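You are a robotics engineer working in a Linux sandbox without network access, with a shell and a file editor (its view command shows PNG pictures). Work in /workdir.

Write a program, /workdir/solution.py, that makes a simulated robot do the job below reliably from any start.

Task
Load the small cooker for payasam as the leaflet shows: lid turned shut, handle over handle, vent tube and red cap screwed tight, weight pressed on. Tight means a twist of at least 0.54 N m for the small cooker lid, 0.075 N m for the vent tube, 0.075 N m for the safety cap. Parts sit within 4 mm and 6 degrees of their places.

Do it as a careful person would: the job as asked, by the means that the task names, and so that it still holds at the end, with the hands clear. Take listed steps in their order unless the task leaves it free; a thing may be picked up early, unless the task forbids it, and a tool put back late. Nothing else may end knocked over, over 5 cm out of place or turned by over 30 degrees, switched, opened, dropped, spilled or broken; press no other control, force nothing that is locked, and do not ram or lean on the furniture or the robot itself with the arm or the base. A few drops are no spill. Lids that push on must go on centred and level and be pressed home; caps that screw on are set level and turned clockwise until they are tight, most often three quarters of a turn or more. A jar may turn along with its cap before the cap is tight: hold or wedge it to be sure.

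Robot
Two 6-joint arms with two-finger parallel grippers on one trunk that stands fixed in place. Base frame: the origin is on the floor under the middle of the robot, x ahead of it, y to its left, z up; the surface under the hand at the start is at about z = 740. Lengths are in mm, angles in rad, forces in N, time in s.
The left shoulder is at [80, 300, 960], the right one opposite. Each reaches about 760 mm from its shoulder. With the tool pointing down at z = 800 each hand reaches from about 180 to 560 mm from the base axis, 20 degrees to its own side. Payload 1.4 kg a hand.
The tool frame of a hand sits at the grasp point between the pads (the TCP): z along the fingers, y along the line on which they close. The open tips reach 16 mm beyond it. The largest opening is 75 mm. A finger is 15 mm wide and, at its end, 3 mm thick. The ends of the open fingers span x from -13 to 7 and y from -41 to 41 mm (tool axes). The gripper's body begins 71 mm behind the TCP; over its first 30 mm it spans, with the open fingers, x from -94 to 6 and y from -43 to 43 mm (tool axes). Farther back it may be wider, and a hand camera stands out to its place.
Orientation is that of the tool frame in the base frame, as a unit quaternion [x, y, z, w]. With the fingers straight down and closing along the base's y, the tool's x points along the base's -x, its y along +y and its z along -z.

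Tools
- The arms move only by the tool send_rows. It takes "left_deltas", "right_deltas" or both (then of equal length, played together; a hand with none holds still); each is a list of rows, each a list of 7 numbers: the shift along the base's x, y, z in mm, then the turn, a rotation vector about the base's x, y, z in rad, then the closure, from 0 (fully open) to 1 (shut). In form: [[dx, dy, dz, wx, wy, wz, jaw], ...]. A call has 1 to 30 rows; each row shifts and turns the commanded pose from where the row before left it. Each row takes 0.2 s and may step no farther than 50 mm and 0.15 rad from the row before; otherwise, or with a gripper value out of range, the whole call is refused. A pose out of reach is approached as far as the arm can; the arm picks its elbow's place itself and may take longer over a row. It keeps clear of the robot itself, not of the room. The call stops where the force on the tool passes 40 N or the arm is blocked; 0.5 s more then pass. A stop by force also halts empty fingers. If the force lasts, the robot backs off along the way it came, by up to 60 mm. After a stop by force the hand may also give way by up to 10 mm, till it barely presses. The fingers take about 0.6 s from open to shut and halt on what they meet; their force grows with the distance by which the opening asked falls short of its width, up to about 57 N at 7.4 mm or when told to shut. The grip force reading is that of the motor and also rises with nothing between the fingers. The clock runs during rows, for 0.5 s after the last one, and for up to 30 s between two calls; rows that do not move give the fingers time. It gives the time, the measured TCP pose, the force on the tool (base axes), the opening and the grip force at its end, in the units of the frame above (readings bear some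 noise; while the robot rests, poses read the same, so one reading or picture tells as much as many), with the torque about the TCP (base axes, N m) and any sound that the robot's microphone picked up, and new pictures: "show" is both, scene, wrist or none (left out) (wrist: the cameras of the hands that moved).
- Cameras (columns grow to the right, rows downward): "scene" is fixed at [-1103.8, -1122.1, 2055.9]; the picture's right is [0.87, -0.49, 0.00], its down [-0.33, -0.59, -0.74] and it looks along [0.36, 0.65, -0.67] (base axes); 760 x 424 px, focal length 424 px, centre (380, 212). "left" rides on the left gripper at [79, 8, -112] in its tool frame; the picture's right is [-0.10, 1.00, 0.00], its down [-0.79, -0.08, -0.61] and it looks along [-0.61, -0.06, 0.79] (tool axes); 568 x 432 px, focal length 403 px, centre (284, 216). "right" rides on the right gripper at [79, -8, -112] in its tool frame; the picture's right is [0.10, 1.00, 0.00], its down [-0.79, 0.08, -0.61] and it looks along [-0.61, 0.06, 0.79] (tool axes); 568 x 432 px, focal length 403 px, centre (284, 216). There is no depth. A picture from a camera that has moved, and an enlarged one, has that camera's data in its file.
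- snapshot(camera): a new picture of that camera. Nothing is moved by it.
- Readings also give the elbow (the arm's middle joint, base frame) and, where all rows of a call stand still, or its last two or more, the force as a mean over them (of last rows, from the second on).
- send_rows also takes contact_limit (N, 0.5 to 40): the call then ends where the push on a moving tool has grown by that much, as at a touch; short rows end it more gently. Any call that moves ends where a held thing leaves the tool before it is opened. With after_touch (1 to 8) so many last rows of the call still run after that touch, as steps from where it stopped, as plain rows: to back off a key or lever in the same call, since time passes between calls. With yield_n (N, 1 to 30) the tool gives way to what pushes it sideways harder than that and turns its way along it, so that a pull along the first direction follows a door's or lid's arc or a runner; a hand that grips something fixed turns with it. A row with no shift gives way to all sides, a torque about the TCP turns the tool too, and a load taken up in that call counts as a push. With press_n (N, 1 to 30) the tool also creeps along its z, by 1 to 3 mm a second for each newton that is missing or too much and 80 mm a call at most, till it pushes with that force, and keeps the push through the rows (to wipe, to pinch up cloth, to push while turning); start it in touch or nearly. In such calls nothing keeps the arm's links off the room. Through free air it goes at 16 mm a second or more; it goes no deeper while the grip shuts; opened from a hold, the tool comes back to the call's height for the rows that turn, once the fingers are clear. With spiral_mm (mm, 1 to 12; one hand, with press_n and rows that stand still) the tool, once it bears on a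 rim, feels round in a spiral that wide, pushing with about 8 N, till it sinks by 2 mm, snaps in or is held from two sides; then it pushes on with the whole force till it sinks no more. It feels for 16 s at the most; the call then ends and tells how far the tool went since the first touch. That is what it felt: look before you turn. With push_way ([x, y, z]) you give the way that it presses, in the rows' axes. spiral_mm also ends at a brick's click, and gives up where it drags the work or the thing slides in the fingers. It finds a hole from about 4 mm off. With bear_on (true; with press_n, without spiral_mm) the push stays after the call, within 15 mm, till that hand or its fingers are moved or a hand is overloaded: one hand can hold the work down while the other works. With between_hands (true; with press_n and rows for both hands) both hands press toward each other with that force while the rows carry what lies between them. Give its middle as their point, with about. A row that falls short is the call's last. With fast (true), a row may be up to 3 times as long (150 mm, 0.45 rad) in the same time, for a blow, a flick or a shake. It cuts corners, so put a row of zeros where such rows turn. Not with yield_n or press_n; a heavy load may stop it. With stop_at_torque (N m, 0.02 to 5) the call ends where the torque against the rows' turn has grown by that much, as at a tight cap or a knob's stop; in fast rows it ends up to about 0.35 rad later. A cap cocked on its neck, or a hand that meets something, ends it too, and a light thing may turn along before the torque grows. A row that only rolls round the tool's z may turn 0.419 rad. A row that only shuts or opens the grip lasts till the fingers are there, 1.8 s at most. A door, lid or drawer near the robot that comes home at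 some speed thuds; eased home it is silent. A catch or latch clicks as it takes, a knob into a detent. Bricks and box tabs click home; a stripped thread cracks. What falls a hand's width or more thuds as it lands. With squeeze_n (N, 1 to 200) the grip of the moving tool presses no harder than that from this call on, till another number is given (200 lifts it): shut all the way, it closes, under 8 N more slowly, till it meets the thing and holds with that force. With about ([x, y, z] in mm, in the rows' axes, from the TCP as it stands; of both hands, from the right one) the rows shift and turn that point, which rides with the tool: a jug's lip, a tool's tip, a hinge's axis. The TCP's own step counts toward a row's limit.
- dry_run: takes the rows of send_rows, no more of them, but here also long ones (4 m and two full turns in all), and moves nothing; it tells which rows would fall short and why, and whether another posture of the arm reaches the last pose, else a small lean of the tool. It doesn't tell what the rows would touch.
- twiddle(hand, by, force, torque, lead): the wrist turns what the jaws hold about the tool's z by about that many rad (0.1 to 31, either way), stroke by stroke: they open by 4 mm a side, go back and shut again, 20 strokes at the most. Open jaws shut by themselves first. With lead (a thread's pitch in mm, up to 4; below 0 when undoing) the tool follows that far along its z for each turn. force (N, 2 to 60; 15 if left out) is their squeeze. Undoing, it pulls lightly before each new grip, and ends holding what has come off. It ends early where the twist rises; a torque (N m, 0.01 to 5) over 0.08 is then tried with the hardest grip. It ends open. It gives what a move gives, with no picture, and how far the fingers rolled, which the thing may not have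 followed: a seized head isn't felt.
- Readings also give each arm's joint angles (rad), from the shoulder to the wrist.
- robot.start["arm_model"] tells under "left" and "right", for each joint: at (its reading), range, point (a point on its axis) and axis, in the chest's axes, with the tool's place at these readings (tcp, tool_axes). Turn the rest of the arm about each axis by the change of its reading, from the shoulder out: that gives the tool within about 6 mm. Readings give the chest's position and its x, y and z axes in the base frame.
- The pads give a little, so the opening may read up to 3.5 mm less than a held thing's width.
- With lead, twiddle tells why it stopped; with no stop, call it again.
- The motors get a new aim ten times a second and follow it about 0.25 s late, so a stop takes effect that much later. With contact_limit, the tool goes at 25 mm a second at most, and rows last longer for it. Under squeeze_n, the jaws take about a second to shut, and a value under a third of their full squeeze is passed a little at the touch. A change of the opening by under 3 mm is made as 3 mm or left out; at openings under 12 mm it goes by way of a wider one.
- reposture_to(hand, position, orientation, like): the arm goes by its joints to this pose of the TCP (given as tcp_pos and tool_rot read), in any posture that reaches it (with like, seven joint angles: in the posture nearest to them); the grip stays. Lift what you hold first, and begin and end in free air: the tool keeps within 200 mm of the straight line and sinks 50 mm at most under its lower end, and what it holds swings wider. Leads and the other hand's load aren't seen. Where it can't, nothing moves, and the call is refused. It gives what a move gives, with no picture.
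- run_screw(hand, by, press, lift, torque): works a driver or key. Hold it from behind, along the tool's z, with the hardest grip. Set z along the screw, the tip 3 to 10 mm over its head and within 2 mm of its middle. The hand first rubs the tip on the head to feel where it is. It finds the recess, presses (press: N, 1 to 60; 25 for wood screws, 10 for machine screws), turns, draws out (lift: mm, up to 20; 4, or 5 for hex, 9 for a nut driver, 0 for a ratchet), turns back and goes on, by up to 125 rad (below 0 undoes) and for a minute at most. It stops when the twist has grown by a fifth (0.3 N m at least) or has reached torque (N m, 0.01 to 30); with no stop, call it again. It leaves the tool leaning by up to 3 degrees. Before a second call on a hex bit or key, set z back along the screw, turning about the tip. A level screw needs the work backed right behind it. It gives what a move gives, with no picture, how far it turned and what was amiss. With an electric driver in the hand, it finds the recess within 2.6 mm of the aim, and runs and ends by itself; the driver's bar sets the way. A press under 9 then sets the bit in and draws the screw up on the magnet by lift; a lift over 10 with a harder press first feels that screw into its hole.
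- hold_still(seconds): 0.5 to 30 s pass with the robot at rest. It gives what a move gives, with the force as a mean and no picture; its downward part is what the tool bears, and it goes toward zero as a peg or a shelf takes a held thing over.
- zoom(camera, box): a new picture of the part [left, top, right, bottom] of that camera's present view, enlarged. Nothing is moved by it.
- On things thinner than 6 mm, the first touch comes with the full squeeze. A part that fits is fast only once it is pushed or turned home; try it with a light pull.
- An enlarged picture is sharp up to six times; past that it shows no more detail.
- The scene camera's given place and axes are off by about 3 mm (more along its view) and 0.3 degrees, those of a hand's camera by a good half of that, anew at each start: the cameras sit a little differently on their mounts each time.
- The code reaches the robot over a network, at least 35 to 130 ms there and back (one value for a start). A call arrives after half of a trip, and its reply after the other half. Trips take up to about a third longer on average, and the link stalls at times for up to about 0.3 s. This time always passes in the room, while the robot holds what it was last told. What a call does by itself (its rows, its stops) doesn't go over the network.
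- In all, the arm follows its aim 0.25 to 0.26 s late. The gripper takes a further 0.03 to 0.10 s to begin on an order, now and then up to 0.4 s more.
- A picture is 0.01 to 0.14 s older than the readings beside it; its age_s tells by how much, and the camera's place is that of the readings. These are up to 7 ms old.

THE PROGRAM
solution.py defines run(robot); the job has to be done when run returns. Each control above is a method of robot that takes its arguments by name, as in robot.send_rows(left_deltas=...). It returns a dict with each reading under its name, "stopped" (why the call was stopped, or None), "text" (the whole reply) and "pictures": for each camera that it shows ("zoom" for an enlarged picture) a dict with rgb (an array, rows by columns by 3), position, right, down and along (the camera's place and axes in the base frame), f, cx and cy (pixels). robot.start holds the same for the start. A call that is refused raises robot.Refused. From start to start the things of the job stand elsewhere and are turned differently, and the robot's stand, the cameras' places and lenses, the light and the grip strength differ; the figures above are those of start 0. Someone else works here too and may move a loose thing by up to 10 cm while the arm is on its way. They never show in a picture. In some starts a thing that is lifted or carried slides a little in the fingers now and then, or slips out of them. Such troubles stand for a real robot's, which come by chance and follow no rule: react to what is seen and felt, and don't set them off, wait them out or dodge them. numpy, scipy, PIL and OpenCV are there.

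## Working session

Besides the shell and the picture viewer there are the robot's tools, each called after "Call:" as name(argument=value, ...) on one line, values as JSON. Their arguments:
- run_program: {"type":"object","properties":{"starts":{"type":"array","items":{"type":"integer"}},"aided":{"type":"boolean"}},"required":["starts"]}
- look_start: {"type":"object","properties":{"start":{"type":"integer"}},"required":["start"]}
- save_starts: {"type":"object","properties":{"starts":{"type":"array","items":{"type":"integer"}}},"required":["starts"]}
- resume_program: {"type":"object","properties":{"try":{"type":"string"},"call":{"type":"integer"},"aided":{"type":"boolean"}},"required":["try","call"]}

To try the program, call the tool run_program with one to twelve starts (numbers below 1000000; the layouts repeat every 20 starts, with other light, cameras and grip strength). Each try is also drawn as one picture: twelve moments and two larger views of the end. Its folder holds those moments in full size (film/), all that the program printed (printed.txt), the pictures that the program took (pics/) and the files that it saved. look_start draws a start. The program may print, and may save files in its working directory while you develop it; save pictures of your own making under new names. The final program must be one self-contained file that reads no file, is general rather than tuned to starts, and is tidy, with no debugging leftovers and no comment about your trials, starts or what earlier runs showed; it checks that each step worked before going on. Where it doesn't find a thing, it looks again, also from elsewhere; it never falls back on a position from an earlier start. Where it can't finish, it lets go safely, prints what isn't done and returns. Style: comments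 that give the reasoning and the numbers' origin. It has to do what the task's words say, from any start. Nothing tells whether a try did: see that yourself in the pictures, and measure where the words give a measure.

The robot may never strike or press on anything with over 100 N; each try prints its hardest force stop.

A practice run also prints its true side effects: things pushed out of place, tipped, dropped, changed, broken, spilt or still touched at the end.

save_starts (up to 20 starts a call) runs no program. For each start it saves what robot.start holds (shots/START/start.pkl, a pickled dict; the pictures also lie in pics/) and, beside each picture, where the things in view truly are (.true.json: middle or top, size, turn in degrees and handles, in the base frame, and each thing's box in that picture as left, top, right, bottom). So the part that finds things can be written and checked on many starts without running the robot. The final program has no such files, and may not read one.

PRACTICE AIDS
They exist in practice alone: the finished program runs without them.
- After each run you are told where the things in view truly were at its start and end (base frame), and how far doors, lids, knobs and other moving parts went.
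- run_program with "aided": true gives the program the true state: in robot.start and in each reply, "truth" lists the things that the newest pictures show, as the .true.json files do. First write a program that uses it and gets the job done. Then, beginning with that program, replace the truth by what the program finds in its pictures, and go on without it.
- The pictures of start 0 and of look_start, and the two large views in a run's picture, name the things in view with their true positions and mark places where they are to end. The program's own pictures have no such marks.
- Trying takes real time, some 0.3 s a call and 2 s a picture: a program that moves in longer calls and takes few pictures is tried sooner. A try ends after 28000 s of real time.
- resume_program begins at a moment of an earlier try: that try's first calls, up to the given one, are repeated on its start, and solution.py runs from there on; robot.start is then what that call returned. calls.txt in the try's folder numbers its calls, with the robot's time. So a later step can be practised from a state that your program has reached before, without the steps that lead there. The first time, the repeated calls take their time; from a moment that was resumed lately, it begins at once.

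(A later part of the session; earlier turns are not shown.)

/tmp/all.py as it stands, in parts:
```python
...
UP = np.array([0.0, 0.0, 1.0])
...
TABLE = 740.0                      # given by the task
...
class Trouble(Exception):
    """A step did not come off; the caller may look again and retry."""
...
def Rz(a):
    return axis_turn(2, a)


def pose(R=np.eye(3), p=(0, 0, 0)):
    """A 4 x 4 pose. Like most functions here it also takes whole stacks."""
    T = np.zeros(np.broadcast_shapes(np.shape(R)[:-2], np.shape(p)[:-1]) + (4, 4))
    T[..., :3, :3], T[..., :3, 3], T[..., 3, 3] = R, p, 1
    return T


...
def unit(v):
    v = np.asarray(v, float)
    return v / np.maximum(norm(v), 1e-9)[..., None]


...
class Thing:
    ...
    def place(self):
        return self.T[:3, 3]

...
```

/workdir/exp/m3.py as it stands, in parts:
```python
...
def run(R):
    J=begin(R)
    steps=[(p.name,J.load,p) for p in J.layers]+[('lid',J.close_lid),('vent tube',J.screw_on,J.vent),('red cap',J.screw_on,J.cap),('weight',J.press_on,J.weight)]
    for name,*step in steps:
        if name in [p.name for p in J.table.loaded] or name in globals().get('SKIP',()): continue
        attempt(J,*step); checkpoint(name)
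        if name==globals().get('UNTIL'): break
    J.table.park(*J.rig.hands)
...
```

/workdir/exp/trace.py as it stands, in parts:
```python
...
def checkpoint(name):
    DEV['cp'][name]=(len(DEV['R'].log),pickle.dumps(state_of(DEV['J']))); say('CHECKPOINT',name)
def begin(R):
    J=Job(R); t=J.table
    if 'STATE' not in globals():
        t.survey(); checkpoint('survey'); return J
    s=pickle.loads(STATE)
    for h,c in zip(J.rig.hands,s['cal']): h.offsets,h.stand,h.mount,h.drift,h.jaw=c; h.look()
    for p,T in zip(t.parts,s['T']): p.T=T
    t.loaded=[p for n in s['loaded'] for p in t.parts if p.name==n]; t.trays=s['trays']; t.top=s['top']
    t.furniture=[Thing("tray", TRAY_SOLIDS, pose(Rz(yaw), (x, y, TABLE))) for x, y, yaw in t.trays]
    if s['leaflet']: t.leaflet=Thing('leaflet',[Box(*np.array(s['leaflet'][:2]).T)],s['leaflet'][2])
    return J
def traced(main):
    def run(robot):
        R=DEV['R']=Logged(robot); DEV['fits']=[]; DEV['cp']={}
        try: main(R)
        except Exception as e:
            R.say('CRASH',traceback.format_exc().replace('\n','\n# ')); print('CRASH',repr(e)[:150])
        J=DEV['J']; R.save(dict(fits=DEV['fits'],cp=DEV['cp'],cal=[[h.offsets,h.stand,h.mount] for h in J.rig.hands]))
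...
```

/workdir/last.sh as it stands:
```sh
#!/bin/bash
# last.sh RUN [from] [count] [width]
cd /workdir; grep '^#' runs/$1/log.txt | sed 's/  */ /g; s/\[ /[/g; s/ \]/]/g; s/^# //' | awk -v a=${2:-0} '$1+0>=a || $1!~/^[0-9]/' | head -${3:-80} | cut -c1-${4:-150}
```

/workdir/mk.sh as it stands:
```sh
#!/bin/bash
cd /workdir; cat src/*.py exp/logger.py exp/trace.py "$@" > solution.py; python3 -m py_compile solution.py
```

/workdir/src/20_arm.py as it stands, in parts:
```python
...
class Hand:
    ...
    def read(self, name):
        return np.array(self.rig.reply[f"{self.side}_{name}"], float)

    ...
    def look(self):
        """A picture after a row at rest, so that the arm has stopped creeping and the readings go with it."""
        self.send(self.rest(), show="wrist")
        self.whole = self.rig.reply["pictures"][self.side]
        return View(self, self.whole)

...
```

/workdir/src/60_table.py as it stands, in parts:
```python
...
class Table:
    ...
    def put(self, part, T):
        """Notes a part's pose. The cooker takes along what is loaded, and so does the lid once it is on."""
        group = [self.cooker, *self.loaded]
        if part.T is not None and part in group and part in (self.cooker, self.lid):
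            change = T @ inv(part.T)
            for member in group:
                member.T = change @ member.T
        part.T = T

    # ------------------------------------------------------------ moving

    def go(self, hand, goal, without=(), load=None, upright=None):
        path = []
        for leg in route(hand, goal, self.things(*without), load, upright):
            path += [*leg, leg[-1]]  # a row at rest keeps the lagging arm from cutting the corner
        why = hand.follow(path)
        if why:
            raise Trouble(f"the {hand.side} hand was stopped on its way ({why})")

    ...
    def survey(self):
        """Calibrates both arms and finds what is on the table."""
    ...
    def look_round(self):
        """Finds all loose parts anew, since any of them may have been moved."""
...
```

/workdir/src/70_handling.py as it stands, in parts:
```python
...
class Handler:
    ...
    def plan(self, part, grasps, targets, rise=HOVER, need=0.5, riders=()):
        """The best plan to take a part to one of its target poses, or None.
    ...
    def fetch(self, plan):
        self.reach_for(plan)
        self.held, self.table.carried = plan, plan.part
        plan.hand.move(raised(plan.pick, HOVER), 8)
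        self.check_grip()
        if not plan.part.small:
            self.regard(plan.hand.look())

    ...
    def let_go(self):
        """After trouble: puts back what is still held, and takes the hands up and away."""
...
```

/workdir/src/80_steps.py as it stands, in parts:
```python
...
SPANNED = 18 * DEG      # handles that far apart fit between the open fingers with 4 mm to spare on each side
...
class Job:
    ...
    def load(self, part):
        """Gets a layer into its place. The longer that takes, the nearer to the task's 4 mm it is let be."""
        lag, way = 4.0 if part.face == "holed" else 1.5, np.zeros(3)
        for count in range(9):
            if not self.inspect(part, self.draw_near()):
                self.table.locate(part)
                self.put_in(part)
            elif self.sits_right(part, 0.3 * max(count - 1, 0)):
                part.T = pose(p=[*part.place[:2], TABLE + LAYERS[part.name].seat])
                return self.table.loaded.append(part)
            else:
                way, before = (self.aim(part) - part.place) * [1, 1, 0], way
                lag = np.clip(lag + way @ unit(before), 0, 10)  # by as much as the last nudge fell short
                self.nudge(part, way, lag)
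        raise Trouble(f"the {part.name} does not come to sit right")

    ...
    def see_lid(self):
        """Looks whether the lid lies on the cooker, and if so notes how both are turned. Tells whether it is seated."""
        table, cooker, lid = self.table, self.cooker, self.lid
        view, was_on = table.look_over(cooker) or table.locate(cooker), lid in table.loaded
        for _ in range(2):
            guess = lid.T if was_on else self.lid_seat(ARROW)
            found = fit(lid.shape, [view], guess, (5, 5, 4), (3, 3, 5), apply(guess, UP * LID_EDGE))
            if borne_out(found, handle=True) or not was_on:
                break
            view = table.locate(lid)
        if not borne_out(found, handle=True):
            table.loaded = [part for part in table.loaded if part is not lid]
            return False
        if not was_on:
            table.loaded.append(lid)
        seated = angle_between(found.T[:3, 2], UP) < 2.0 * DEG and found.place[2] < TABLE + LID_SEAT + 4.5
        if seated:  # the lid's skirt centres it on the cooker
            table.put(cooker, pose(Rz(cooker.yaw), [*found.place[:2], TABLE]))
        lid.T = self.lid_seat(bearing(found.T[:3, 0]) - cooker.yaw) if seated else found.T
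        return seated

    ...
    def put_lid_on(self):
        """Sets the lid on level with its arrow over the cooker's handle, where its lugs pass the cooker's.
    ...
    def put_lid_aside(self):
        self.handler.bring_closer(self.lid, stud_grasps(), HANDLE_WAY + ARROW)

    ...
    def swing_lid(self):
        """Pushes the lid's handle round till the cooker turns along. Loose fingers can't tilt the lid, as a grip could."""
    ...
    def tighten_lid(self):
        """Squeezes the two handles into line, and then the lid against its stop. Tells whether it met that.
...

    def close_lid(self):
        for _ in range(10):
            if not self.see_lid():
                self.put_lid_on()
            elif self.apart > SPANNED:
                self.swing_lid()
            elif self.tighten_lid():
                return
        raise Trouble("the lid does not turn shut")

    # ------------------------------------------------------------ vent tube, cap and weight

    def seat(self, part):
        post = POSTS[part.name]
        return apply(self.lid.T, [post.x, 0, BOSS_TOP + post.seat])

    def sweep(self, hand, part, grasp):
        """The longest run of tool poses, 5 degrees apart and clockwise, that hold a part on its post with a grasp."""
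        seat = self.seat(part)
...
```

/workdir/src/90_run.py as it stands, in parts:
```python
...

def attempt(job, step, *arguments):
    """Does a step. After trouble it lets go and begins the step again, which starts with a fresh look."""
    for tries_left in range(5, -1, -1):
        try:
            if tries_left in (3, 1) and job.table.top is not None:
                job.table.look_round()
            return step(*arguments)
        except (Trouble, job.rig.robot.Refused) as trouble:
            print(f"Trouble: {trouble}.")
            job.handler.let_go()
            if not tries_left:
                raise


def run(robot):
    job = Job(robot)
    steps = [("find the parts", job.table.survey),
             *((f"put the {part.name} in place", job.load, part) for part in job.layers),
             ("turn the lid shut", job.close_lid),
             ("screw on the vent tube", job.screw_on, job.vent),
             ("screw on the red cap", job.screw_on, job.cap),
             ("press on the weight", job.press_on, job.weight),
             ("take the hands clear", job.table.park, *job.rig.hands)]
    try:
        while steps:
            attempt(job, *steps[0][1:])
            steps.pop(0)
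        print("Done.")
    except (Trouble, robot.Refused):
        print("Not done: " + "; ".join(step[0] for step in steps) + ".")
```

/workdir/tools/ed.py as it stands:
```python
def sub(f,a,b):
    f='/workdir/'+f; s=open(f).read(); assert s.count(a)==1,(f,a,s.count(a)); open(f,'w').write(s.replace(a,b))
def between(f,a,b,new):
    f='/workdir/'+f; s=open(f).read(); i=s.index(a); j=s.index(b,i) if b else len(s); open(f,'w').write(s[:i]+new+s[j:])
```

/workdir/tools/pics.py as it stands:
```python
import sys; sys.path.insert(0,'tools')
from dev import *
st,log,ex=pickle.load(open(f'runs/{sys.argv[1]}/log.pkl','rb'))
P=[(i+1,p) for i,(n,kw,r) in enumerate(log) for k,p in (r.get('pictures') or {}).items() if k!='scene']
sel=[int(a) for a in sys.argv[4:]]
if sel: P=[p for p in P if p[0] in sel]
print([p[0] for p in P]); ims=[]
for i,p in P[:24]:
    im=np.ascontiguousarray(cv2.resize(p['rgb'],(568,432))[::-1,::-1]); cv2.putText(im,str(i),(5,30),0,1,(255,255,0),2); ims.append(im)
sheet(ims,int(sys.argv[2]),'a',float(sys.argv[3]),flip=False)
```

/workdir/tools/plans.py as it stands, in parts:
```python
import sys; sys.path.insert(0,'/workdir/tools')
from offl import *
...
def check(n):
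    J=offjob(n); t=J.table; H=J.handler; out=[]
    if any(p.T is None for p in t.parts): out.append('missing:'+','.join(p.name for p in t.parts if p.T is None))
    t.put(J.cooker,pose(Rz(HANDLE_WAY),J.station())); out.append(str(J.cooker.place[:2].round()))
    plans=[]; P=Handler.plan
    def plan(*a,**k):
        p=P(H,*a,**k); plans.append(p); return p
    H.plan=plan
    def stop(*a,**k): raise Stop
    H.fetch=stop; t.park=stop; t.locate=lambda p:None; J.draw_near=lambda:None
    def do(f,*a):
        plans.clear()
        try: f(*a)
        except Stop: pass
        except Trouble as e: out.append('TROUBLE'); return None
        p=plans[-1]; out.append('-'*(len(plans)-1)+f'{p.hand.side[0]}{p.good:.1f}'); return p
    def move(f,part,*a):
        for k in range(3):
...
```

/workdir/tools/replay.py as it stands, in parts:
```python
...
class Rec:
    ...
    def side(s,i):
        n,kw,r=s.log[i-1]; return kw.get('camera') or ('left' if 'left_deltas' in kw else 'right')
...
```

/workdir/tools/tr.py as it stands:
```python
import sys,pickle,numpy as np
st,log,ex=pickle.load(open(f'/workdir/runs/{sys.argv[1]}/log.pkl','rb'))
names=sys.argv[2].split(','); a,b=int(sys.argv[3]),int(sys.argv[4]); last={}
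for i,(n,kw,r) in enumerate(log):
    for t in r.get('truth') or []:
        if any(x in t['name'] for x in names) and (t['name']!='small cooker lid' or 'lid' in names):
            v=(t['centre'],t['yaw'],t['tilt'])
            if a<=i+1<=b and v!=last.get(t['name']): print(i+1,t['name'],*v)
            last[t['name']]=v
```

```bash
cd /workdir && cat > /tmp/e3.py <<'E'
import sys; sys.path.insert(0,'/workdir/tools')
from ed import *
f='src/60_table.py'
sub(f,'''    # ------------------------------------------------------------ moving
''','''    def unload(self, part):
        self.loaded = [other for other in self.loaded if other is not part]

    # ------------------------------------------------------------ moving
''')
f='src/70_handling.py'
sub(f,'''        self.held, self.table.carried = plan, plan.part
''','''        self.held, self.table.carried = plan, plan.part
        self.table.unload(plan.part)
''')
f='src/80_steps.py'
sub(f,'''            table.loaded = [part for part in table.loaded if part is not lid]
            return False
''','''            table.unload(lid)
            return False
''')
sub(f,'''        if seated:  # the lid's skirt centres it on the cooker
            table.put(cooker, pose(Rz(cooker.yaw), [*found.place[:2], TABLE]))
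''','''        # Its skirt centres a seated lid on the cooker. One that rides on the rim has to go toward its high side.
        axis = found.place - (0 if seated else 2.5 * unit(found.T[:3, 2] * [1, 1, 0]))
        table.put(cooker, pose(Rz(cooker.yaw), [*axis[:2], TABLE]))
''')
sub(f,'''        lag, way = 4.0 if part.face == "holed" else 1.5, np.zeros(3)
''','''        lag, way = 4.0 if part.face == "holed" else 1.5, np.zeros(3)
        self.table.unload(part)
''')
between(f,'    def close_lid(self):','    # ------------------------------------------------------------ vent tube','''    def close_lid(self):
        for count in range(14):
            if self.see_lid():
                if self.apart > SPANNED:
                    self.swing_lid()
                elif self.tighten_lid():
                    return
            elif self.lid in self.table.loaded and count % 4 == 3:  # shifting it has not helped
                self.put_lid_aside()
            else:
                self.put_lid_on()
        raise Trouble("the lid does not turn shut")

''')
f='src/90_run.py'
between(f,'def attempt(','def run(','''def attempt(job, step, *arguments):
    """Does a step and tells whether it worked. After trouble it lets go and begins again, with a fresh look."""
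    for count in range(8):
        try:
            if count:
                job.handler.let_go()
            if count in (2, 4) and job.table.top is not None:
                job.table.look_round()
            if count < 6:  # the last rounds only let go
                step(*arguments)
            return count < 6
        except (Trouble, job.rig.robot.Refused) as trouble:
            print(f"Trouble: {trouble}.")
    return False


''')
between(f,'    try:\n        while steps:',None,'''    while steps and attempt(job, *steps[0][1:]):
        steps.pop(0)
    print("Not done: " + "; ".join(step[0] for step in steps) + "." if steps else "Done.")
''')
s=open('exp/m3.py').read()
s=s.replace("        attempt(J,*step); checkpoint(name)\n","        if not attempt(J,*step): print('GAVE UP',name); return\n        checkpoint(name)\n"); open('exp/m3.py','w').write(s)
s=open('exp/trace.py').read()
s=s.replace("        t.survey(); checkpoint('survey'); return J","        attempt(J,t.survey); checkpoint('survey'); return J"); open('exp/trace.py','w').write(s)
s=open('tools/plans.py').read()
s=s.replace("J.draw_near=lambda:None","J.draw_near=lambda:None; J.load=lambda p:None"); open('tools/plans.py','w').write(s)
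E
python3 /tmp/e3.py; cat src/90_run.py; time python3 tools/plans.py 0 1 2 3 4 5 6 7 8 9 | cut -c1-100 & python3 tools/plans.py 10 11 12 13 14 15 16 17 18 19 | cut -c1-100; wait
```

```text
# ---------------------------------------------------------------- the run

def attempt(job, step, *arguments):
    """Does a step and tells whether it worked. After trouble it lets go and begins again, with a fresh look."""
    for count in range(8):
        try:
            if count:
                job.handler.let_go()
            if count in (2, 4) and job.table.top is not None:
                job.table.look_round()
            if count < 6:  # the last rounds only let go
                step(*arguments)
            return count < 6
        except (Trouble, job.rig.robot.Refused) as trouble:
            print(f"Trouble: {trouble}.")
    return False


def run(robot):
    job = Job(robot)
    steps = [("find the parts", job.table.survey),
             *((f"put the {part.name} in place", job.load, part) for part in job.layers),
             ("turn the lid shut", job.close_lid),
             ("screw on the vent tube", job.screw_on, job.vent),
             ("screw on the red cap", job.screw_on, job.cap),
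             ("press on the weight", job.press_on, job.weight),
             ("take the hands clear", job.table.park, *job.rig.hands)]
    while steps and attempt(job, *steps[0][1:]):
        steps.pop(0)
    print("Not done: " + "; ".join(step[0] for step in steps) + "." if steps else "Done.")Traceback (most recent call last):
  File "/workdir/tools/plans.py", line 46, in <module>
    for n in map(int,sys.argv[1:]): check(n)
                                    ~~~~~^^^
  File "/workdir/tools/plans.py", line 29, in check
    out.append('| lid'); move(J.put_lid_on,J.lid); J.lid.T=J.lid_seat(ARROW); t.loaded.append(J.lid); do(J.swing_lid); J.lid.T=J.lid_seat(6*DEG); do(J.tighten_lid); J.lid.T=J.lid_seat(0)
                         ~~~~^^^^^^^^^^^^^^^^^^^^
  File "/workdir/tools/plans.py", line 22, in move
    p=do(f,*a)
  File "/workdir/tools/plans.py", line 16, in do
    try: f(*a)
         ~^^^^
  File "/workdir/src/80_steps.py", line 275, in put_lid_on
    self.load(self.gasket)  # a lid that has failed may have pushed it
              ^^^^^^^^^^^
AttributeError: 'Job' object has no attribute 'gasket'
Traceback (most recent call last):
  File "/workdir/tools/plans.py", line 46, in <module>
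    for n in map(int,sys.argv[1:]): check(n)
                                    ~~~~~^^^
  File "/workdir/tools/plans.py", line 29, in check
    out.append('| lid'); move(J.put_lid_on,J.lid); J.lid.T=J.lid_seat(ARROW); t.loaded.append(J.lid); do(J.swing_lid); J.lid.T=J.lid_seat(6*DEG); do(J.tighten_lid); J.lid.T=J.lid_seat(0)
                         ~~~~^^^^^^^^^^^^^^^^^^^^
  File "/workdir/tools/plans.py", line 22, in move
    p=do(f,*a)
  File "/workdir/tools/plans.py", line 16, in do
    try: f(*a)
         ~^^^^
  File "/workdir/src/80_steps.py", line 275, in put_lid_on
    self.load(self.gasket)  # a lid that has failed may have pushed it
              ^^^^^^^^^^^
AttributeError: 'Job' object has no attribute 'gasket'

real	0m3.073s
user	0m2.830s
sys	0m0.076s
```

```bash
cd /workdir && sed -i 's/self.load(self.gasket)/self.load(table.gasket)/' src/80_steps.py && sed -i 's/H.fetch=stop;/H.fetch=stop; H.peek=stop;/' tools/plans.py && (python3 tools/plans.py 0 1 2 3 4 5 6 7 8 9 | cut -c1-90 & python3 tools/plans.py 10 11 12 13 14 15 16 17 18 19 | cut -c1-90; wait)
```

```text
0 [ 338. -140.] r1.9 r2.4 r2.2 r3.0 r1.5 | lid l1.7 r3.0 r-0.7 | v[245, 235, 215] --------
1 [ 413. -150.] r1.1 r2.4 r2.2 r3.0 r1.5 | lid -l1.6 -l1.8 -l1.8 r3.0 r-0.8 | v[235, 235, 
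2 [ 338. -110.] l1.9 r2.4 r2.2 r3.0 r1.5 | lid l1.9 r3.0 r-0.7 | v[245, 235, 215] --------
3 [338. -70.] l1.9 r2.4 r2.2 l3.0 r1.5 | lid l2.0 l3.0 r-1.0 | v[245, 235, 215] r0.5 r2.4 
4 [ 381. -132.] r1.6 r2.4 r2.2 r3.0 r1.5 | lid l1.3 r3.0 r-0.8 | v[245, 235, 215] r0.4 r2.
5 [337. -95.] l1.9 r2.4 r2.2 r3.0 r1.5 | lid l1.9 l3.0 r-0.8 | v[245, 235, 215] r1.7 r2.4 
6 [ 338. -159.] r1.9 r2.4 r2.2 r3.0 r1.5 | lid l1.3 r3.0 r-0.7 | v[245, 235, 215] r1.0 r2.
7 [384. -75.] l1.9 r2.4 r2.2 l2.9 r1.5 | lid l2.0 l3.0 r-1.1 | v[235, 235, 210] ----------
8 [ 383. -102.] l1.8 r2.4 r2.2 r2.9 r1.5 | lid l1.8 r3.0 r-0.9 | v[235, 235, 215] --------
9 missing:red cap [ 337. -136.] r1.9 r2.4 r2.2 r3.0 r1.5 | lid l1.8 r3.0 r-0.7 | v[245, 23
10 [ 337. -144.] r1.9 r2.4 r2.2 r3.0 r1.5 | lid l1.6 r3.0 r-0.7 | v[245, 235, 215] -------
11 [ 379. -108.] l1.8 r2.4 r2.2 r2.9 r1.5 | lid l1.7 r3.0 r-0.9 | v[245, 235, 215] r1.5 r2
12 [340.  -4.] l1.9 r2.4 r2.2 l3.0 r1.5 | lid l2.2 l3.0 l-1.4 | v[235, 235, 210] ---------
13 missing:weight [339. -68.] l1.9 r2.4 r2.2 r3.0 r1.5 | lid l2.0 l3.0 r-1.0 | v[245, 235,
14 missing:vent tube [432.  -3.] l1.9 r2.4 r2.2 l2.9 r1.5 | lid l2.0 l3.0 l-1.3 | v[0, 0, 
15 [339. -66.] l1.9 r2.4 r2.2 r3.0 r1.5 | lid l2.0 l3.0 r-1.0 | v[245, 235, 215] ---------
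16 [ 338. -106.] l1.9 r2.4 r2.2 r3.0 r1.5 | lid l2.0 r3.0 r-0.8 | v[245, 235, 215] r1.8 r2
17 [338. -79.] l1.9 r2.4 r2.2 r3.0 r1.5 | lid l2.0 l3.0 r-0.9 | v[245, 235, 215] ---------
18 missing:vent tube [ 337. -131.] r1.9 r2.4 r2.2 r3.0 r1.5 | lid l1.9 r3.0 r-0.7 | v[245,
19 [336. -52.] l1.9 r2.4 r2.2 l3.0 r1.5 | lid l2.2 l3.0 r-1.1 | v[245, 235, 215] ---------
```

```bash
cd /workdir && ./last.sh 043_start34 50 140 190 | grep -v -E " lower| grip |fit fit_level cooker" | tail -62
```

```text
158 fit inspect grid r s0.47 n104 d[5. 5.93 -0.39] tilt7.0 err[10.6 6.24 -0.39]
158 fit inspect grid r s0.30 n139 d[0.68 0.17 -0.09] tilt8.2 err[11.28 6.41 -0.48]
158 inspect grid False
162 fit fit_level body r s0.50 n180 d[1.88 0.28 2.51] tilt3.5 
162 fit fit_level grid r s0.50 n322 d[-0.01 -0.02 -2.91] tilt3.5 err[5.68 2.71 -0.92]
162 fit measure grid r s0.48 n174 d[1.02 -2.51 -0.12] tilt14.2 err[4.83 -0.06 -0.63]
162 fit measure grid r s0.43 n284 d[0.57 2.04 -0.32] tilt6.5 err[5.4 1.97 -0.96]
162 plan grid None
162 plan grid None
162 TROUBLE no hand can take the part where it lies
201 large grid None
201 large grid None
201 large grid None
201 large grid None
201 large dal pan None
201 large dal pan None
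201 large dal pan None
201 large dal pan s0.84 err[-92.67 -246.48 121.05]
201 large jaggery pan s0.60 err[4.47 2.33 -0.48]
201 large pan cover s0.87 err[-0.07 1.73 0.78]
201 large gasket s0.68 err[3.28 4.87 -0.37]
201 large lid s0.71 err[-0.86 -1.68 0.68]
205 small vent tube
205 small weight s0.70 n137 tilt90 err [5.53 1.69 0.71]
210 small vent tube s0.73 n178 tilt90 err [4.96 2.09 0.51]
215 small red cap
218 fit inspect grid r s0.57 n117 d[0.94 3.06 1.58] tilt0.5 err[5.9 3.95 1.58]
218 fit inspect grid r s0.38 n158 d[-1.13 -0.76 -3.11] tilt3.7 err[4.77 3.19 -1.53]
218 fit inspect grid r s0.49 n111 d[5.4 7.8 -1.32] tilt8.0 err[10.37 8.69 -1.32]
218 fit inspect grid r s0.29 n139 d[-0.01 -0.09 0.46] tilt8.5 err[10.35 8.6 -0.87]
218 inspect grid False
222 fit fit_level body r s0.44 n160 d[0.28 -0.77 0.9] tilt6.5 
222 fit fit_level grid r s0.44 n290 d[0.19 0.3 -0.85] tilt6.5 err[5.86 1.51 -0.9]
222 fit measure grid r s0.46 n165 d[-0.72 -0.56 3.73] tilt8.9 err[4.68 1.41 2.78]
222 fit measure grid r s0.55 n356 d[0.73 1.49 -2.47] tilt2.0 err[5.41 2.91 0.31]
222 plan grid None
222 plan grid None
222 TROUBLE no hand can take the part where it lies
226 fit inspect grid r s0.53 n108 d[1.69 3.19 0.69] tilt0.7 err[6.44 5.77 0.69]
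226 fit inspect grid r s0.33 n135 d[-0.23 -0.15 -0.01] tilt0.3 err[6.21 5.62 0.68]
226 fit inspect grid r s0.50 n109 d[4.52 6.1 -0.98] tilt5.9 err[9.28 8.68 -0.98]
226 fit inspect grid r s0.30 n136 d[0.22 -0.76 -0.23] tilt5.1 err[9.5 7.92 -1.21]
226 inspect grid False
229 fit fit_level body r s0.42 n155 d[-0.43 0.32 0.89] tilt2.0 
229 fit fit_level grid r s0.54 n350 d[0.2 0.19 -1.23] tilt2.0 err[5.19 3.43 -0.03]
229 fit measure grid r s0.45 n163 d[-0.38 -1.25 1.2] tilt8.7 err[5.03 1.66 1.51]
229 fit measure grid r s0.56 n364 d[0.23 1.72 -1.87] tilt1.6 err[5.27 3.38 -0.36]
229 plan grid None
229 plan grid None
229 TROUBLE no hand can take the part where it lies
267 large grid None
267 large grid None
267 large grid None
267 large grid None
267 large dal pan None
267 large dal pan None
267 large dal pan s0.59 err[152.88 3.03 1.35]
267 large jaggery pan s0.62 err[4.03 2.78 -0.21]
267 large pan cover s0.89 err[0.48 1.53 1.25]
267 large gasket s0.74 err[2.93 5.39 0.17]
267 large lid s0.69 err[-1.21 -1.24 0.46]
271 small vent tube
```

```bash
cd /workdir && ./last.sh 043_start34 0 200 170 | grep -v -E " lower| grip " | awk '$1+0<=158' | cut -c1-130 | tail -62; python3 tools/tr.py 043_start34 "cooker grid" 60 170 | tail -12
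```

```text
95 fit regard grid l s0.16 n32 d[-4.19 -2.37 -1.51] tilt11.8 err[4.1 -5.57 13.09]
95 fit regard grid l s0.13 n59 d[-1.06 -1.61 -1.23] tilt9.1 err[3.03 -7.17 11.86]
95 fit regard grid l s0.20 n44 d[13.3 -8.72 5.59] tilt27.7 err[21.59 -11.92 20.18]
95 fit regard grid l s0.22 n103 d[0.21 0.59 0.79] tilt28.3 err[21.81 -11.33 20.97]
95 TROUBLE the grid does not hang in the fingers as it should
108 fit fit_level cooker r s0.62 n179 d[-0.61 0.84 -0.32] tilt0.0 err[3.22 1.92 -0.32]
108 fit inspect grid r s0.35 n72 d[6.09 -0.88 1.73] tilt1.1 err[-191.03 -191.25 1.73]
108 fit inspect grid r s0.18 n81 d[0.37 0.07 0.82] tilt2.7 err[-190.66 -191.19 2.55]
108 fit inspect grid r s0.32 n81 d[9.48 -0.57 9.47] tilt17.9 err[-187.65 -190.94 9.47]
108 fit inspect grid r s0.15 n81 d[-0.1 0.48 0.3] tilt18.1 err[-187.75 -190.46 9.76]
108 inspect grid False
112 fit fit_level body l s0.65 n240 d[-5.07 -0.75 -1.05] tilt0.0 
112 fit fit_level grid l s0.82 n534 d[0.18 0.02 -0.16] tilt0.0 err[3.03 -2.34 -1.21]
112 fit measure grid l s0.66 n241 d[-4.71 -0.64 -1.56] tilt0.2 err[3.21 -2.24 -1.56]
112 fit measure grid l s0.82 n536 d[-0.29 -0.1 0.47] tilt0.0 err[2.92 -2.34 -1.09]
112 plan grid left 1.83 pick[576. 166. 771.] z[0.26 -0.33 -0.91] place[431. -34. 795.] z[0.45 -0.13 -0.88] w3
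115 fit fit_level body l s0.59 n128 d[0.69 -0.49 -0.11] tilt0.0 
115 fit fit_level grid l s0.78 n348 d[0.23 -0.36 -0.02] tilt0.0 err[3.95 -3.19 -0.13]
115 fit measure grid l s0.58 n126 d[0.41 -0.17 0.17] tilt0.2 err[3.45 -2.5 0.17]
115 fit measure grid l s0.78 n349 d[0.52 -0.68 -0.31] tilt0.2 err[3.96 -3.18 -0.14]
118 fit fit_level body l s0.51 n100 d[0.42 1.81 0.18] tilt0.0 
118 fit fit_level grid l s0.77 n343 d[-0.02 -0.23 0.17] tilt0.0 err[4.34 -1.61 0.36]
118 fit measure grid l s0.53 n103 d[0.79 1.35 -0.17] tilt0.2 err[4.74 -1.84 -0.17]
118 fit measure grid l s0.79 n352 d[-0.26 0.2 0.4] tilt0.1 err[4.48 -1.64 0.23]
124 fit regard grid l s0.46 n94 d[-2.24 -1.56 -11.25] tilt9.1 err[4. -3.2 0.9]
124 fit regard grid l s0.68 n329 d[-0.09 0.09 0.24] tilt9.0 err[3.91 -3.12 1.14]
126 fit regard grid l s0.52 n106 d[0.46 0.03 -0.69] tilt21.5 err[4.04 -3.8 -3.11]
126 fit regard grid l s0.77 n376 d[-0.47 -0.24 0.47] tilt21.5 err[3.58 -4.04 -2.64]
126 fit fit_level body l s0.71 n78 d[-0.37 -3.18 -2.03] tilt0.0 
140 fit fit_level cooker r s0.60 n177 d[0.1 2.92 0.31] tilt0.0 err[2.96 1.66 0.31]
140 fit inspect grid r s0.53 n106 d[1.46 3.26 1.38] tilt0.8 err[6.07 4.63 1.38]
140 fit inspect grid r s0.48 n188 d[-2.26 -2.18 -1.9] tilt3.5 err[3.81 2.44 -0.52]
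140 inspect grid True [-0.8 1.08 3.48] TRUE[-1.65 0.29 4.] y149 t0
140 LAND grid tilt21/21 w2.0 f0.3 est[-3.2 -0.3 22.4] true[-2.1 1.7 22.6] final[0.2 1.7 4.] t0 seen[1. 0.8 3.5]
144 fit fit_level body l s0.63 n134 d[1.2 -2.41 0.44] tilt0.0 
154 nudged grid [0.8 -1.08] lag4.0 TRUE[-1.65 0.29 4.] y149 t0
158 fit fit_level cooker r s0.64 n185 d[-0.19 1.35 0.38] tilt0.0 err[3.96 0.6 0.38]
158 fit inspect grid r s0.52 n105 d[0.92 2.94 1.79] tilt1.0 err[6.53 3.25 1.79]
158 fit inspect grid r s0.38 n152 d[-2.28 -1.74 -2.55] tilt2.8 err[4.25 1.52 -0.75]
158 fit inspect grid r s0.47 n104 d[5. 5.93 -0.39] tilt7.0 err[10.6 6.24 -0.39]
158 fit inspect grid r s0.30 n139 d[0.68 0.17 -0.09] tilt8.2 err[11.28 6.41 -0.48]
158 inspect grid False
CRASH Traceback (most recent call last):
File "solution.py", line 2472, in run
try: main(R)
~~~~^^^
File "solution.py", line 2503, in run
attempt(J,*step); checkpoint(name)
~~~~~~~^^^^^^^^^
File "solution.py", line 2356, in attempt
return step(*arguments)
File "solution.py", line 2019, in load
self.put_in(part)
~~~~~~~~~~~^^^^^^
File "solution.py", line 1945, in put_in
return handler.bring_closer(part, layer.grasps((0, 15, 30, 38, 45)))
~~~~~~~~~~~~~~~~~~~~^^^^^^^^^^^^^^^^^^^^^^^^^^^^^^^^^^^^^^^^^
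File "solution.py", line 1758, in bring_closer
self.shift(self.plan(part, grasps, lambda hand, grasp: targets[hand]))
~~~~~~~~~~^^^^^^^^^^^^^^^^^^^^^^^^^^^^^^^^^^^^^^^^^^^^^^^^^^^^^^^^^^^^
File "solution.py", line 1740, in shift
raise Trouble("no hand can take the part where it lies")
104 cooker grid [619.0, 205.0, 753.0] 88.0 0
122 cooker grid [620.0, 204.0, 753.0] 86.0 0
123 cooker grid [615.0, 205.0, 779.0] 87.0 9
125 cooker grid [246.0, 108.0, 909.0] 170.0 21
126 cooker grid [246.0, 107.0, 909.0] 170.0 21
127 cooker grid [418.0, 16.0, 919.0] 151.0 21
128 cooker grid [419.0, 13.0, 919.0] 150.0 21
129 cooker grid [415.0, 17.0, 793.0] 150.0 21
130 cooker grid [417.0, 15.0, 781.0] 150.0 21
131 cooker grid [416.0, 15.0, 775.0] 150.0 21
132 cooker grid [417.0, 14.0, 771.0] 150.0 21
134 cooker grid [417.0, 13.0, 753.0] 149.0 0
```

```bash
cd /workdir && ./last.sh 043_start34 78 22 150 | grep -v -E " lower"; python3 tools/tr.py 043_start34 "cooker grid" 78 104; cat tools/hits.py; python3 tools/pics.py 043_start34 3 0.8 95 140 158 162 218 226
```

```text
78 fit fit_level cooker r s0.62 n184 d[-1.35 7.64 -0.08] tilt0.0 err[3.84 1.08 -0.08]
78 fit inspect grid r s0.33 n68 d[6.11 0.14 1.59] tilt0.3 err[-193.4 -191.07 1.59]
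78 fit inspect grid r s0.18 n78 d[0.65 -0.39 0.35] tilt1.9 err[-192.76 -191.46 1.94]
78 fit inspect grid r s0.31 n76 d[14.14 2.38 4.38] tilt19.2 err[-185.37 -188.82 4.38]
78 fit inspect grid r s0.14 n76 d[0.19 0.06 0.32] tilt19.8 err[-185.18 -188.77 4.7]
78 inspect grid False
82 fit fit_level body l s0.66 n243 d[2.34 -1.89 0.31] tilt0.0 
82 fit fit_level grid l s0.80 n526 d[-0.11 -0.07 0.31] tilt0.0 err[2.97 -1.41 0.62]
82 fit measure grid l s0.64 n236 d[2.35 -1.84 0.27] tilt0.2 err[3.1 -1.28 0.27]
82 fit measure grid l s0.80 n526 d[-0.03 -0.1 0.28] tilt0.1 err[3.07 -1.39 0.56]
82 plan grid left 1.80 pick[594. 253. 771.] z[0.36 0.23 -0.91] place[469. -4. 795.] z[0.05 -0.47 -0.88] w3
85 fit fit_level body l s0.59 n133 d[1.55 0.76 0.66] tilt0.0 
85 fit fit_level grid l s0.80 n404 d[-0.12 -0.12 0.26] tilt0.0 err[4.4 -0.76 0.91]
85 fit measure grid l s0.58 n131 d[1.57 0.77 0.61] tilt0.1 err[4.55 -0.64 0.61]
85 fit measure grid l s0.80 n404 d[-0.15 -0.13 0.31] tilt0.0 err[4.4 -0.77 0.91]
89 fit fit_level body l s0.51 n106 d[0.21 -1.08 1.31] tilt0.0 
89 fit fit_level grid l s0.76 n367 d[0.31 0.24 -0.05] tilt0.0 err[4.92 -1.6 1.26]
89 fit measure grid l s0.55 n116 d[0.96 -0.77 0.76] tilt0.3 err[5.36 -1.53 0.76]
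89 fit measure grid l s0.77 n368 d[-0.13 -0.05 0.3] tilt0.3 err[5.24 -1.59 1.06]
93 grip 2.0 [-1.6 0.3 4.4]
95 fit regard grid l s0.35 n68 d[-5.76 0.73 -8.32] tilt7.5 err[2.53 -2.47 6.27]
93 cooker grid [621.0, 206.0, 753.0] 92.0 0
94 cooker grid [618.0, 207.0, 778.0] 90.0 10
96 cooker grid [619.0, 207.0, 782.0] 90.0 10
97 cooker grid [616.0, 207.0, 765.0] 89.0 9
98 cooker grid [616.0, 207.0, 761.0] 89.0 9
99 cooker grid [619.0, 205.0, 757.0] 88.0 4
100 cooker grid [619.0, 205.0, 753.0] 88.0 0
103 cooker grid [619.0, 206.0, 754.0] 88.0 1
104 cooker grid [619.0, 205.0, 753.0] 88.0 0
# hits.py RUN name cols scale calls... : refit (polish) and draw hits green, misses magenta
import sys; sys.path.insert(0,'/workdir/tools')
from replay import *
r=Rec(sys.argv[1]); ims=[]; nm=sys.argv[2]
for i in map(int,sys.argv[5:]):
    v=r.view(i); f=max((f for f in r.fits(i) if f[1]==nm),key=lambda f:f[5]); k=2
    F=Search(PARTS[nm].shape,[v],f[2],(1,1,1),(.3,.3,1),grain=.25 if PARTS[nm].small else .5).polish(np.zeros(6)); print(i,round(f[5],2),round(F.support,2),F.count)
    im=cv2.resize(u8(v),None,fx=k,fy=k,interpolation=cv2.INTER_CUBIC); uv=(v.project(F.points)+.5)*k-.5
    dots(im,uv[F.hits],(0,200,0),1.6); dots(im,uv[~F.hits],(255,0,255),1.6)
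    ims.append(np.ascontiguousarray(im[:680][::-1,::-1]))
sheet(ims,int(sys.argv[3]),'a',float(sys.argv[4])/2,flip=False)
[95, 140, 158, 162, 218, 226]
```

View /workdir/pics/a.png

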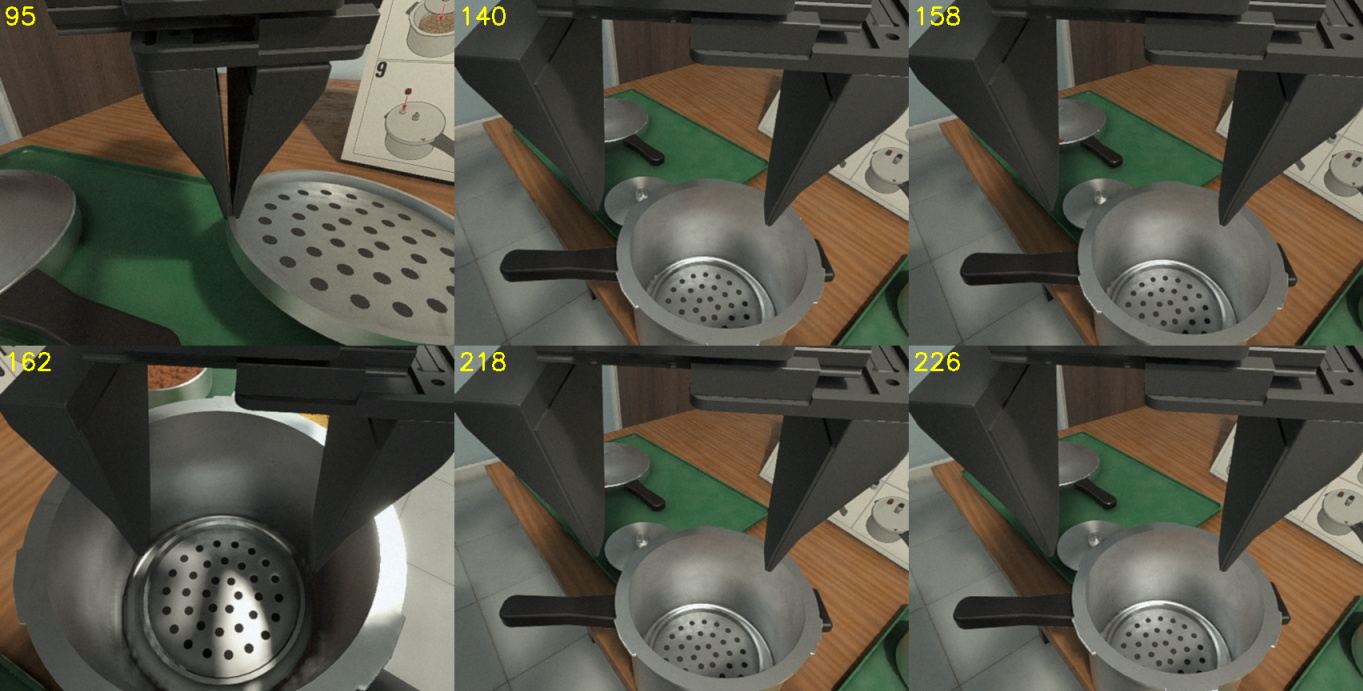

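```bash
cd /workdir && sed -n 130,250p src/30_vision.py; cat tools/replay.py
```

```text
        return uv + normal * offset[:, None], normal, merit.max(1) > 0


# ---------------------------------------------------------------- fitting shapes to edges
# A shape is a function of the eye's place in the thing's own frame. It gives the points and
# tangents of the edges seen from there, as an array (n, 2, 3).

def ring(radius, z=0.0, spacing=5.0, centre=(0, 0)):
    a = np.linspace(0, 2 * np.pi, max(24, int(2 * np.pi * radius / spacing)), endpoint=False)
    return np.stack([radius * heading(a) + [*centre, z], heading(a + np.pi / 2)], 1)


def segment(a, b, spacing=4.0):
    a, b = np.array(a, float), np.array(b, float)
    n = max(2, int(norm(b - a) / spacing))
    return np.stack([a + (b - a) * ((np.arange(n) + 0.5) / n)[:, None], np.tile(unit(b - a), (n, 1))], 1)


def polyline(points, spacing=4.0):
    return np.concatenate([segment(a, b, spacing) for a, b in zip(points[:-1], points[1:])])


def seen_edges(shape, view, T, hidden):
    edges = shape(apply(inv(T), view.eye))
    points, tangents = apply(T, edges[:, 0]), edges[:, 1] @ T[:3, :3].T
    keep = view.sees(points)
    if hidden is not None:
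        keep &= ~hidden(view, points)
    return points[keep], tangents[keep]


class Fit:
    """A fitted pose, with the points of the shape that are in view and which of them lie on edges."""

    def __init__(self, T, points, hits):
        self.T, self.place, self.points, self.hits = T, T[:3, 3], points, hits
        self.count = int(hits.sum())
        self.support = self.count / (len(hits) + 3)


class Search:
    """Seeks the pose near a guess at which a shape's edges lie on those in the views.

    shifts (mm) and turns (degrees, about the point about) tell how far off the guess may be along
    the base's axes. grain is the size of the finest detail in mm. A pose is given as six numbers x.
    """

    def __init__(self, shape, views, guess, shifts, turns=(0, 0, 0), about=None, hidden=None, grain=0.5):
        self.shape, self.views, self.guess, self.hidden, self.grain = shape, views, guess, hidden, grain
        self.about = guess[:3, 3] if about is None else about
        self.spread = np.maximum(np.concatenate([shifts, np.array(turns) * DEG]), 1e-6)
        self.random = np.random.default_rng(0)

    def placed(self, x):
        return shifted(turned(self.guess, x[3:], self.about), x[:3])

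    def edges(self, x):
        seen = [(view, *seen_edges(self.shape, view, self.placed(x), self.hidden)) for view in self.views]
        return [entry for entry in seen if len(entry[1])]

    def ranked(self, x, scatter, count, smear):
        """Random poses round x, best first, and the blur at which they were told apart."""
        trials = x + self.random.standard_normal((count, 6)) @ scatter.T
        turn = (Rotation.from_rotvec(trials[:, 3:]).as_matrix() @ rot(x[3:]).T).transpose(0, 2, 1)
        score, blur, edges = -0.002 * ((trials / self.spread) ** 2).sum(1), self.grain, self.edges(x)
        total = sum(len(points) for _, points, _ in edges)
        stride = total // 180 + 1
        for view, points, tangents in edges:
            moved = (points[::stride] - self.about - x[:3]) @ turn + self.about + trials[:, None, :3]
            blur = max(self.grain, smear * np.sqrt(((moved - points[::stride]) ** 2).sum(2).mean()))
            score += view.agreement(moved, tangents[::stride] @ turn, blur).sum(1) * stride / total * (blur / self.grain) ** 0.5
        return trials[np.argsort(-score)], blur

    def narrow(self, x, scatter, rounds):
        """A random search that draws closer round its best finds round by round."""
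        for _ in range(rounds):
            best, blur = self.ranked(x, scatter, 400, 0.25)
            x = best[:8].mean(0)
            scatter = np.linalg.cholesky(np.cov(best[:25].T) * 1.2 + np.diag((0.02 * self.spread) ** 2))
            if blur <= self.grain:
                break
        return x

    def polish(self, x):
        """Least squares on the nearest edges."""
        for window in (2.0, 1.5, 1.2, 1.2):
            normal_matrix, gradient = np.diag(self.spread ** -2.0), -x / self.spread ** 2
            tried, misses = np.zeros((0, 3)), np.zeros(0)
            for view, points, tangents in self.edges(x):
                pixel = max(1.0, 0.4 * self.grain * view.pixels_per_mm(points.mean(0)))
                edge, normal, found = view.nearest_edges(points, tangents, window * pixel)
                uv = view.project(points)
                miss = np.where(found, ((edge - uv) * normal).sum(1) / pixel, 9.0)
                moves = [*np.eye(3), *(np.cross(axis, points - self.about - x[:3]) for axis in np.eye(3))]
                J = np.stack([((view.project(points + 1e-3 * m) - uv) * normal).sum(1) for m in moves], 1) * 1e3 / pixel
                # Neighbouring points err together, so each counts as if it were good to a whole pixel.
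                weight = found / (1 + (miss / 0.5) ** 2) ** 2
                normal_matrix += J.T @ (J * weight[:, None])
                gradient += J.T @ (miss * weight)
                tried, misses = np.vstack([tried, points]), np.append(misses, miss)
            x = x + np.linalg.solve(normal_matrix, gradient)
        return Fit(self.placed(x), tried, np.abs(misses) < 0.6)

    def best(self):
        """A rim has edges side by side, and the first find may lie on the wrong one: so try round it, too."""
        first = self.narrow(np.zeros(6), np.diag(self.spread), 9)
        reach = np.minimum(self.spread, np.repeat([5 * self.grain, 2 * DEG], 3))
        trials, starts = self.ranked(first, np.diag(reach), 1500, 0.0)[0][:40], [first]
        for trial in trials:
            if len(starts) < 4 and min(norm((trial - start)[:2]) for start in starts) > 2 * self.grain:
                starts.append(self.narrow(trial, np.diag(0.3 * reach), 2))
        return max(map(self.polish, starts), key=lambda found: found.support)


def fit(*arguments, **options):
    return Search(*arguments, **options).best()
import sys; sys.path.insert(0,'/workdir/tools')
from offl import *
PARTS={p.name:p for p in make_parts()}
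class Rec:
    "a logged run; views are rebuilt with the logged calibration. Call numbers count from 1."
    def __init__(s,run):
        s.start,s.log,s.extra=pickle.load(open(f'/workdir/runs/{run}/log.pkl','rb')); s.rig=Rig(FakeRobot(s.start))
        for h,c in zip(s.rig.hands,s.extra['cal']): h.offsets,h.stand,h.mount=c[0],c[1] if np.ndim(c[1])==2 else pose(p=c[1]),c[2]
    def side(s,i):
        n,kw,r=s.log[i-1]; return kw.get('camera') or ('left' if 'left_deltas' in kw else 'right')
    def shots(s): return [i+1 for i,(n,kw,r) in enumerate(s.log) if n=='snapshot' or kw.get('show')]
    def view(s,i):
        n,kw,r=s.log[i-1]; h=getattr(s.rig,s.side(i)); j=i-1
        while 'left_tcp_pos' not in s.log[j][2]: j-=1
        s.rig.reply=s.log[j][2]
        h.whole=s.log[max(c for c in s.shots() if c<=i and s.side(c)==h.side)-1][2]['pictures'][h.side]
        v=View(h,r['pictures']['zoom' if n=='zoom' else h.side])
        for f in s.extra.get('fits',[]):
            if f[0]==i: h.stand=shifted(h.stand,f[4][:3,3]-v.eye); v.update(); break
        return v
    def fits(s,i): return [f for f in s.extra['fits'] if f[0]==i]
    def survey(s): return [s.view(i) for i in s.shots()[:16]]
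    def truth(s,i):
        d={}
        for n,kw,r in s.log[:i]:
            for t in r.get('truth') or []:
                nm=t['name']
                if nm=='green tray': nm='trayL' if t['centre'][1]>-100 else 'trayR'
                d[nm]=t
        return d
```

```bash
cd /workdir && sed -n 1,128p src/10_geom.py | grep -v '^$' | head -110; grep -n "HOLES\|holed" src/*.py | cut -c1-140
```

```text
import cv2
import numpy as np
from numpy.linalg import inv
from scipy.optimize import least_squares
from scipy.spatial.transform import Rotation
DEG = np.pi / 180
UP = np.array([0.0, 0.0, 1.0])
DOWN = np.diag([-1.0, 1.0, -1.0])  # fingers down, closing along y, camera toward the robot
TABLE = 740.0                      # given by the task
TRAY_FLOOR = 744.0
class Trouble(Exception):
    """A step did not come off; the caller may look again and retry."""
# ---------------------------------------------------------------- geometry
def rot(vector):
    """Rotation matrix of a rotation vector (Rodrigues' formula)."""
    return cv2.Rodrigues(np.asarray(vector, float).reshape(3, 1))[0]
def rotvec(R):
    return Rotation.from_matrix(R).as_rotvec()
def axis_turn(axis, a):
    a = np.asarray(a, float)
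    i, j = (axis + 1) % 3, (axis + 2) % 3
    R = np.zeros(a.shape + (3, 3))
    R[..., axis, axis] = 1
    R[..., i, i] = R[..., j, j] = np.cos(a)
    R[..., j, i], R[..., i, j] = np.sin(a), -np.sin(a)
    return R
def Rx(a):
    return axis_turn(0, a)
def Ry(a):
    return axis_turn(1, a)
def Rz(a):
    return axis_turn(2, a)
def pose(R=np.eye(3), p=(0, 0, 0)):
    """A 4 x 4 pose. Like most functions here it also takes whole stacks."""
    T = np.zeros(np.broadcast_shapes(np.shape(R)[:-2], np.shape(p)[:-1]) + (4, 4))
    T[..., :3, :3], T[..., :3, 3], T[..., 3, 3] = R, p, 1
    return T
def at(x=0.0, y=0.0, z=0.0):
    return pose(p=(x, y, z))
def apply(T, points):
    origin = T[:3, 3] if T.ndim == 2 else T[..., None, :3, 3]
    return np.asarray(points, float) @ T[..., :3, :3].swapaxes(-1, -2) + origin
def shifted(T, by):
    return pose(T[..., :3, :3], T[..., :3, 3] + by)
def raised(T, height):
    return shifted(T, UP * height)
def turned(T, vector, about):
    """T turned by a rotation vector about a point."""
    R = rot(vector)
    return pose(R @ T[:3, :3], about + R @ (T[:3, 3] - about))
def norm(v):
    return np.linalg.norm(v, axis=-1)
def unit(v):
    v = np.asarray(v, float)
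    return v / np.maximum(norm(v), 1e-9)[..., None]
def wrap(a):
    return (a + np.pi) % (2 * np.pi) - np.pi
def heading(a):
    """Level unit vector(s) at the angle(s) a."""
    a = np.asarray(a, float)
    return np.stack([np.cos(a), np.sin(a), np.zeros_like(a)], -1)
def bearing(v):
    return np.arctan2(v[..., 1], v[..., 0])
def angle_between(a, b):
    return np.arccos(np.clip((unit(a) * unit(b)).sum(-1), -1, 1))
def swing(a, b):
    """The shortest rotation that takes direction a to direction b."""
    return rot(unit(np.cross(a, b)) * angle_between(a, b))
def gap(A, B):
    """Shift and rotation vector that lead from pose A to pose B."""
    return B[:3, 3] - A[:3, 3], rotvec(B[:3, :3] @ A[:3, :3].T)
def line(A, B, step=30.0, turn=0.1):
    """Poses along the straight way from A (left out) to B."""
    d, w = gap(A, B)
    n = int(max(norm(d) / step, norm(w) / turn)) + 1
    share = np.arange(1, n + 1)[:, None] / n
    return pose(Rotation.from_rotvec(w * share).as_matrix() @ A[:3, :3], A[:3, 3] + d * share)
def grid_of(*ranges):
    """All combinations of the values in the ranges, one array for each range."""
    return [values.ravel() for values in np.meshgrid(*ranges, indexing="ij")]
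src/50_parts.py:59:HOLES = np.concatenate([ring(3.2, 12, 1.0, radius * heading(2 * np.pi * k / count)[:2])[::3]
src/50_parts.py:130:             rims((60, 18, 0), (57, 18, 0), (60, 9, 1), (57, 12, -1)), [(60, 18), (57, 18)], "holed"),
src/55_finding.py:45:    """What a round thing's face looks like: "yellow", "brown", "holed", "plain" or None."""
src/55_finding.py:58:    return "holed" if np.ptp(np.percentile(detail, (10, 90))) > 0.2 else "plain"
src/55_finding.py:74:    if part.face != "holed":
src/55_finding.py:76:    T, _ = best_of(HOLES, found.T @ pose(Rz(np.arange(60) * DEG)), [view], 1.0)
src/55_finding.py:77:    return fit(lambda eye: np.concatenate([part.shape(eye), HOLES]), [view], T, (1.5, 1.5, 2), (*np.minimum(turns[:2], 
src/80_steps.py:174:        (radius, height), dragged = layer.push, part.face == "holed"
src/80_steps.py:204:        lag, way = 4.0 if part.face == "holed" else 1.5, np.zeros(3)
```

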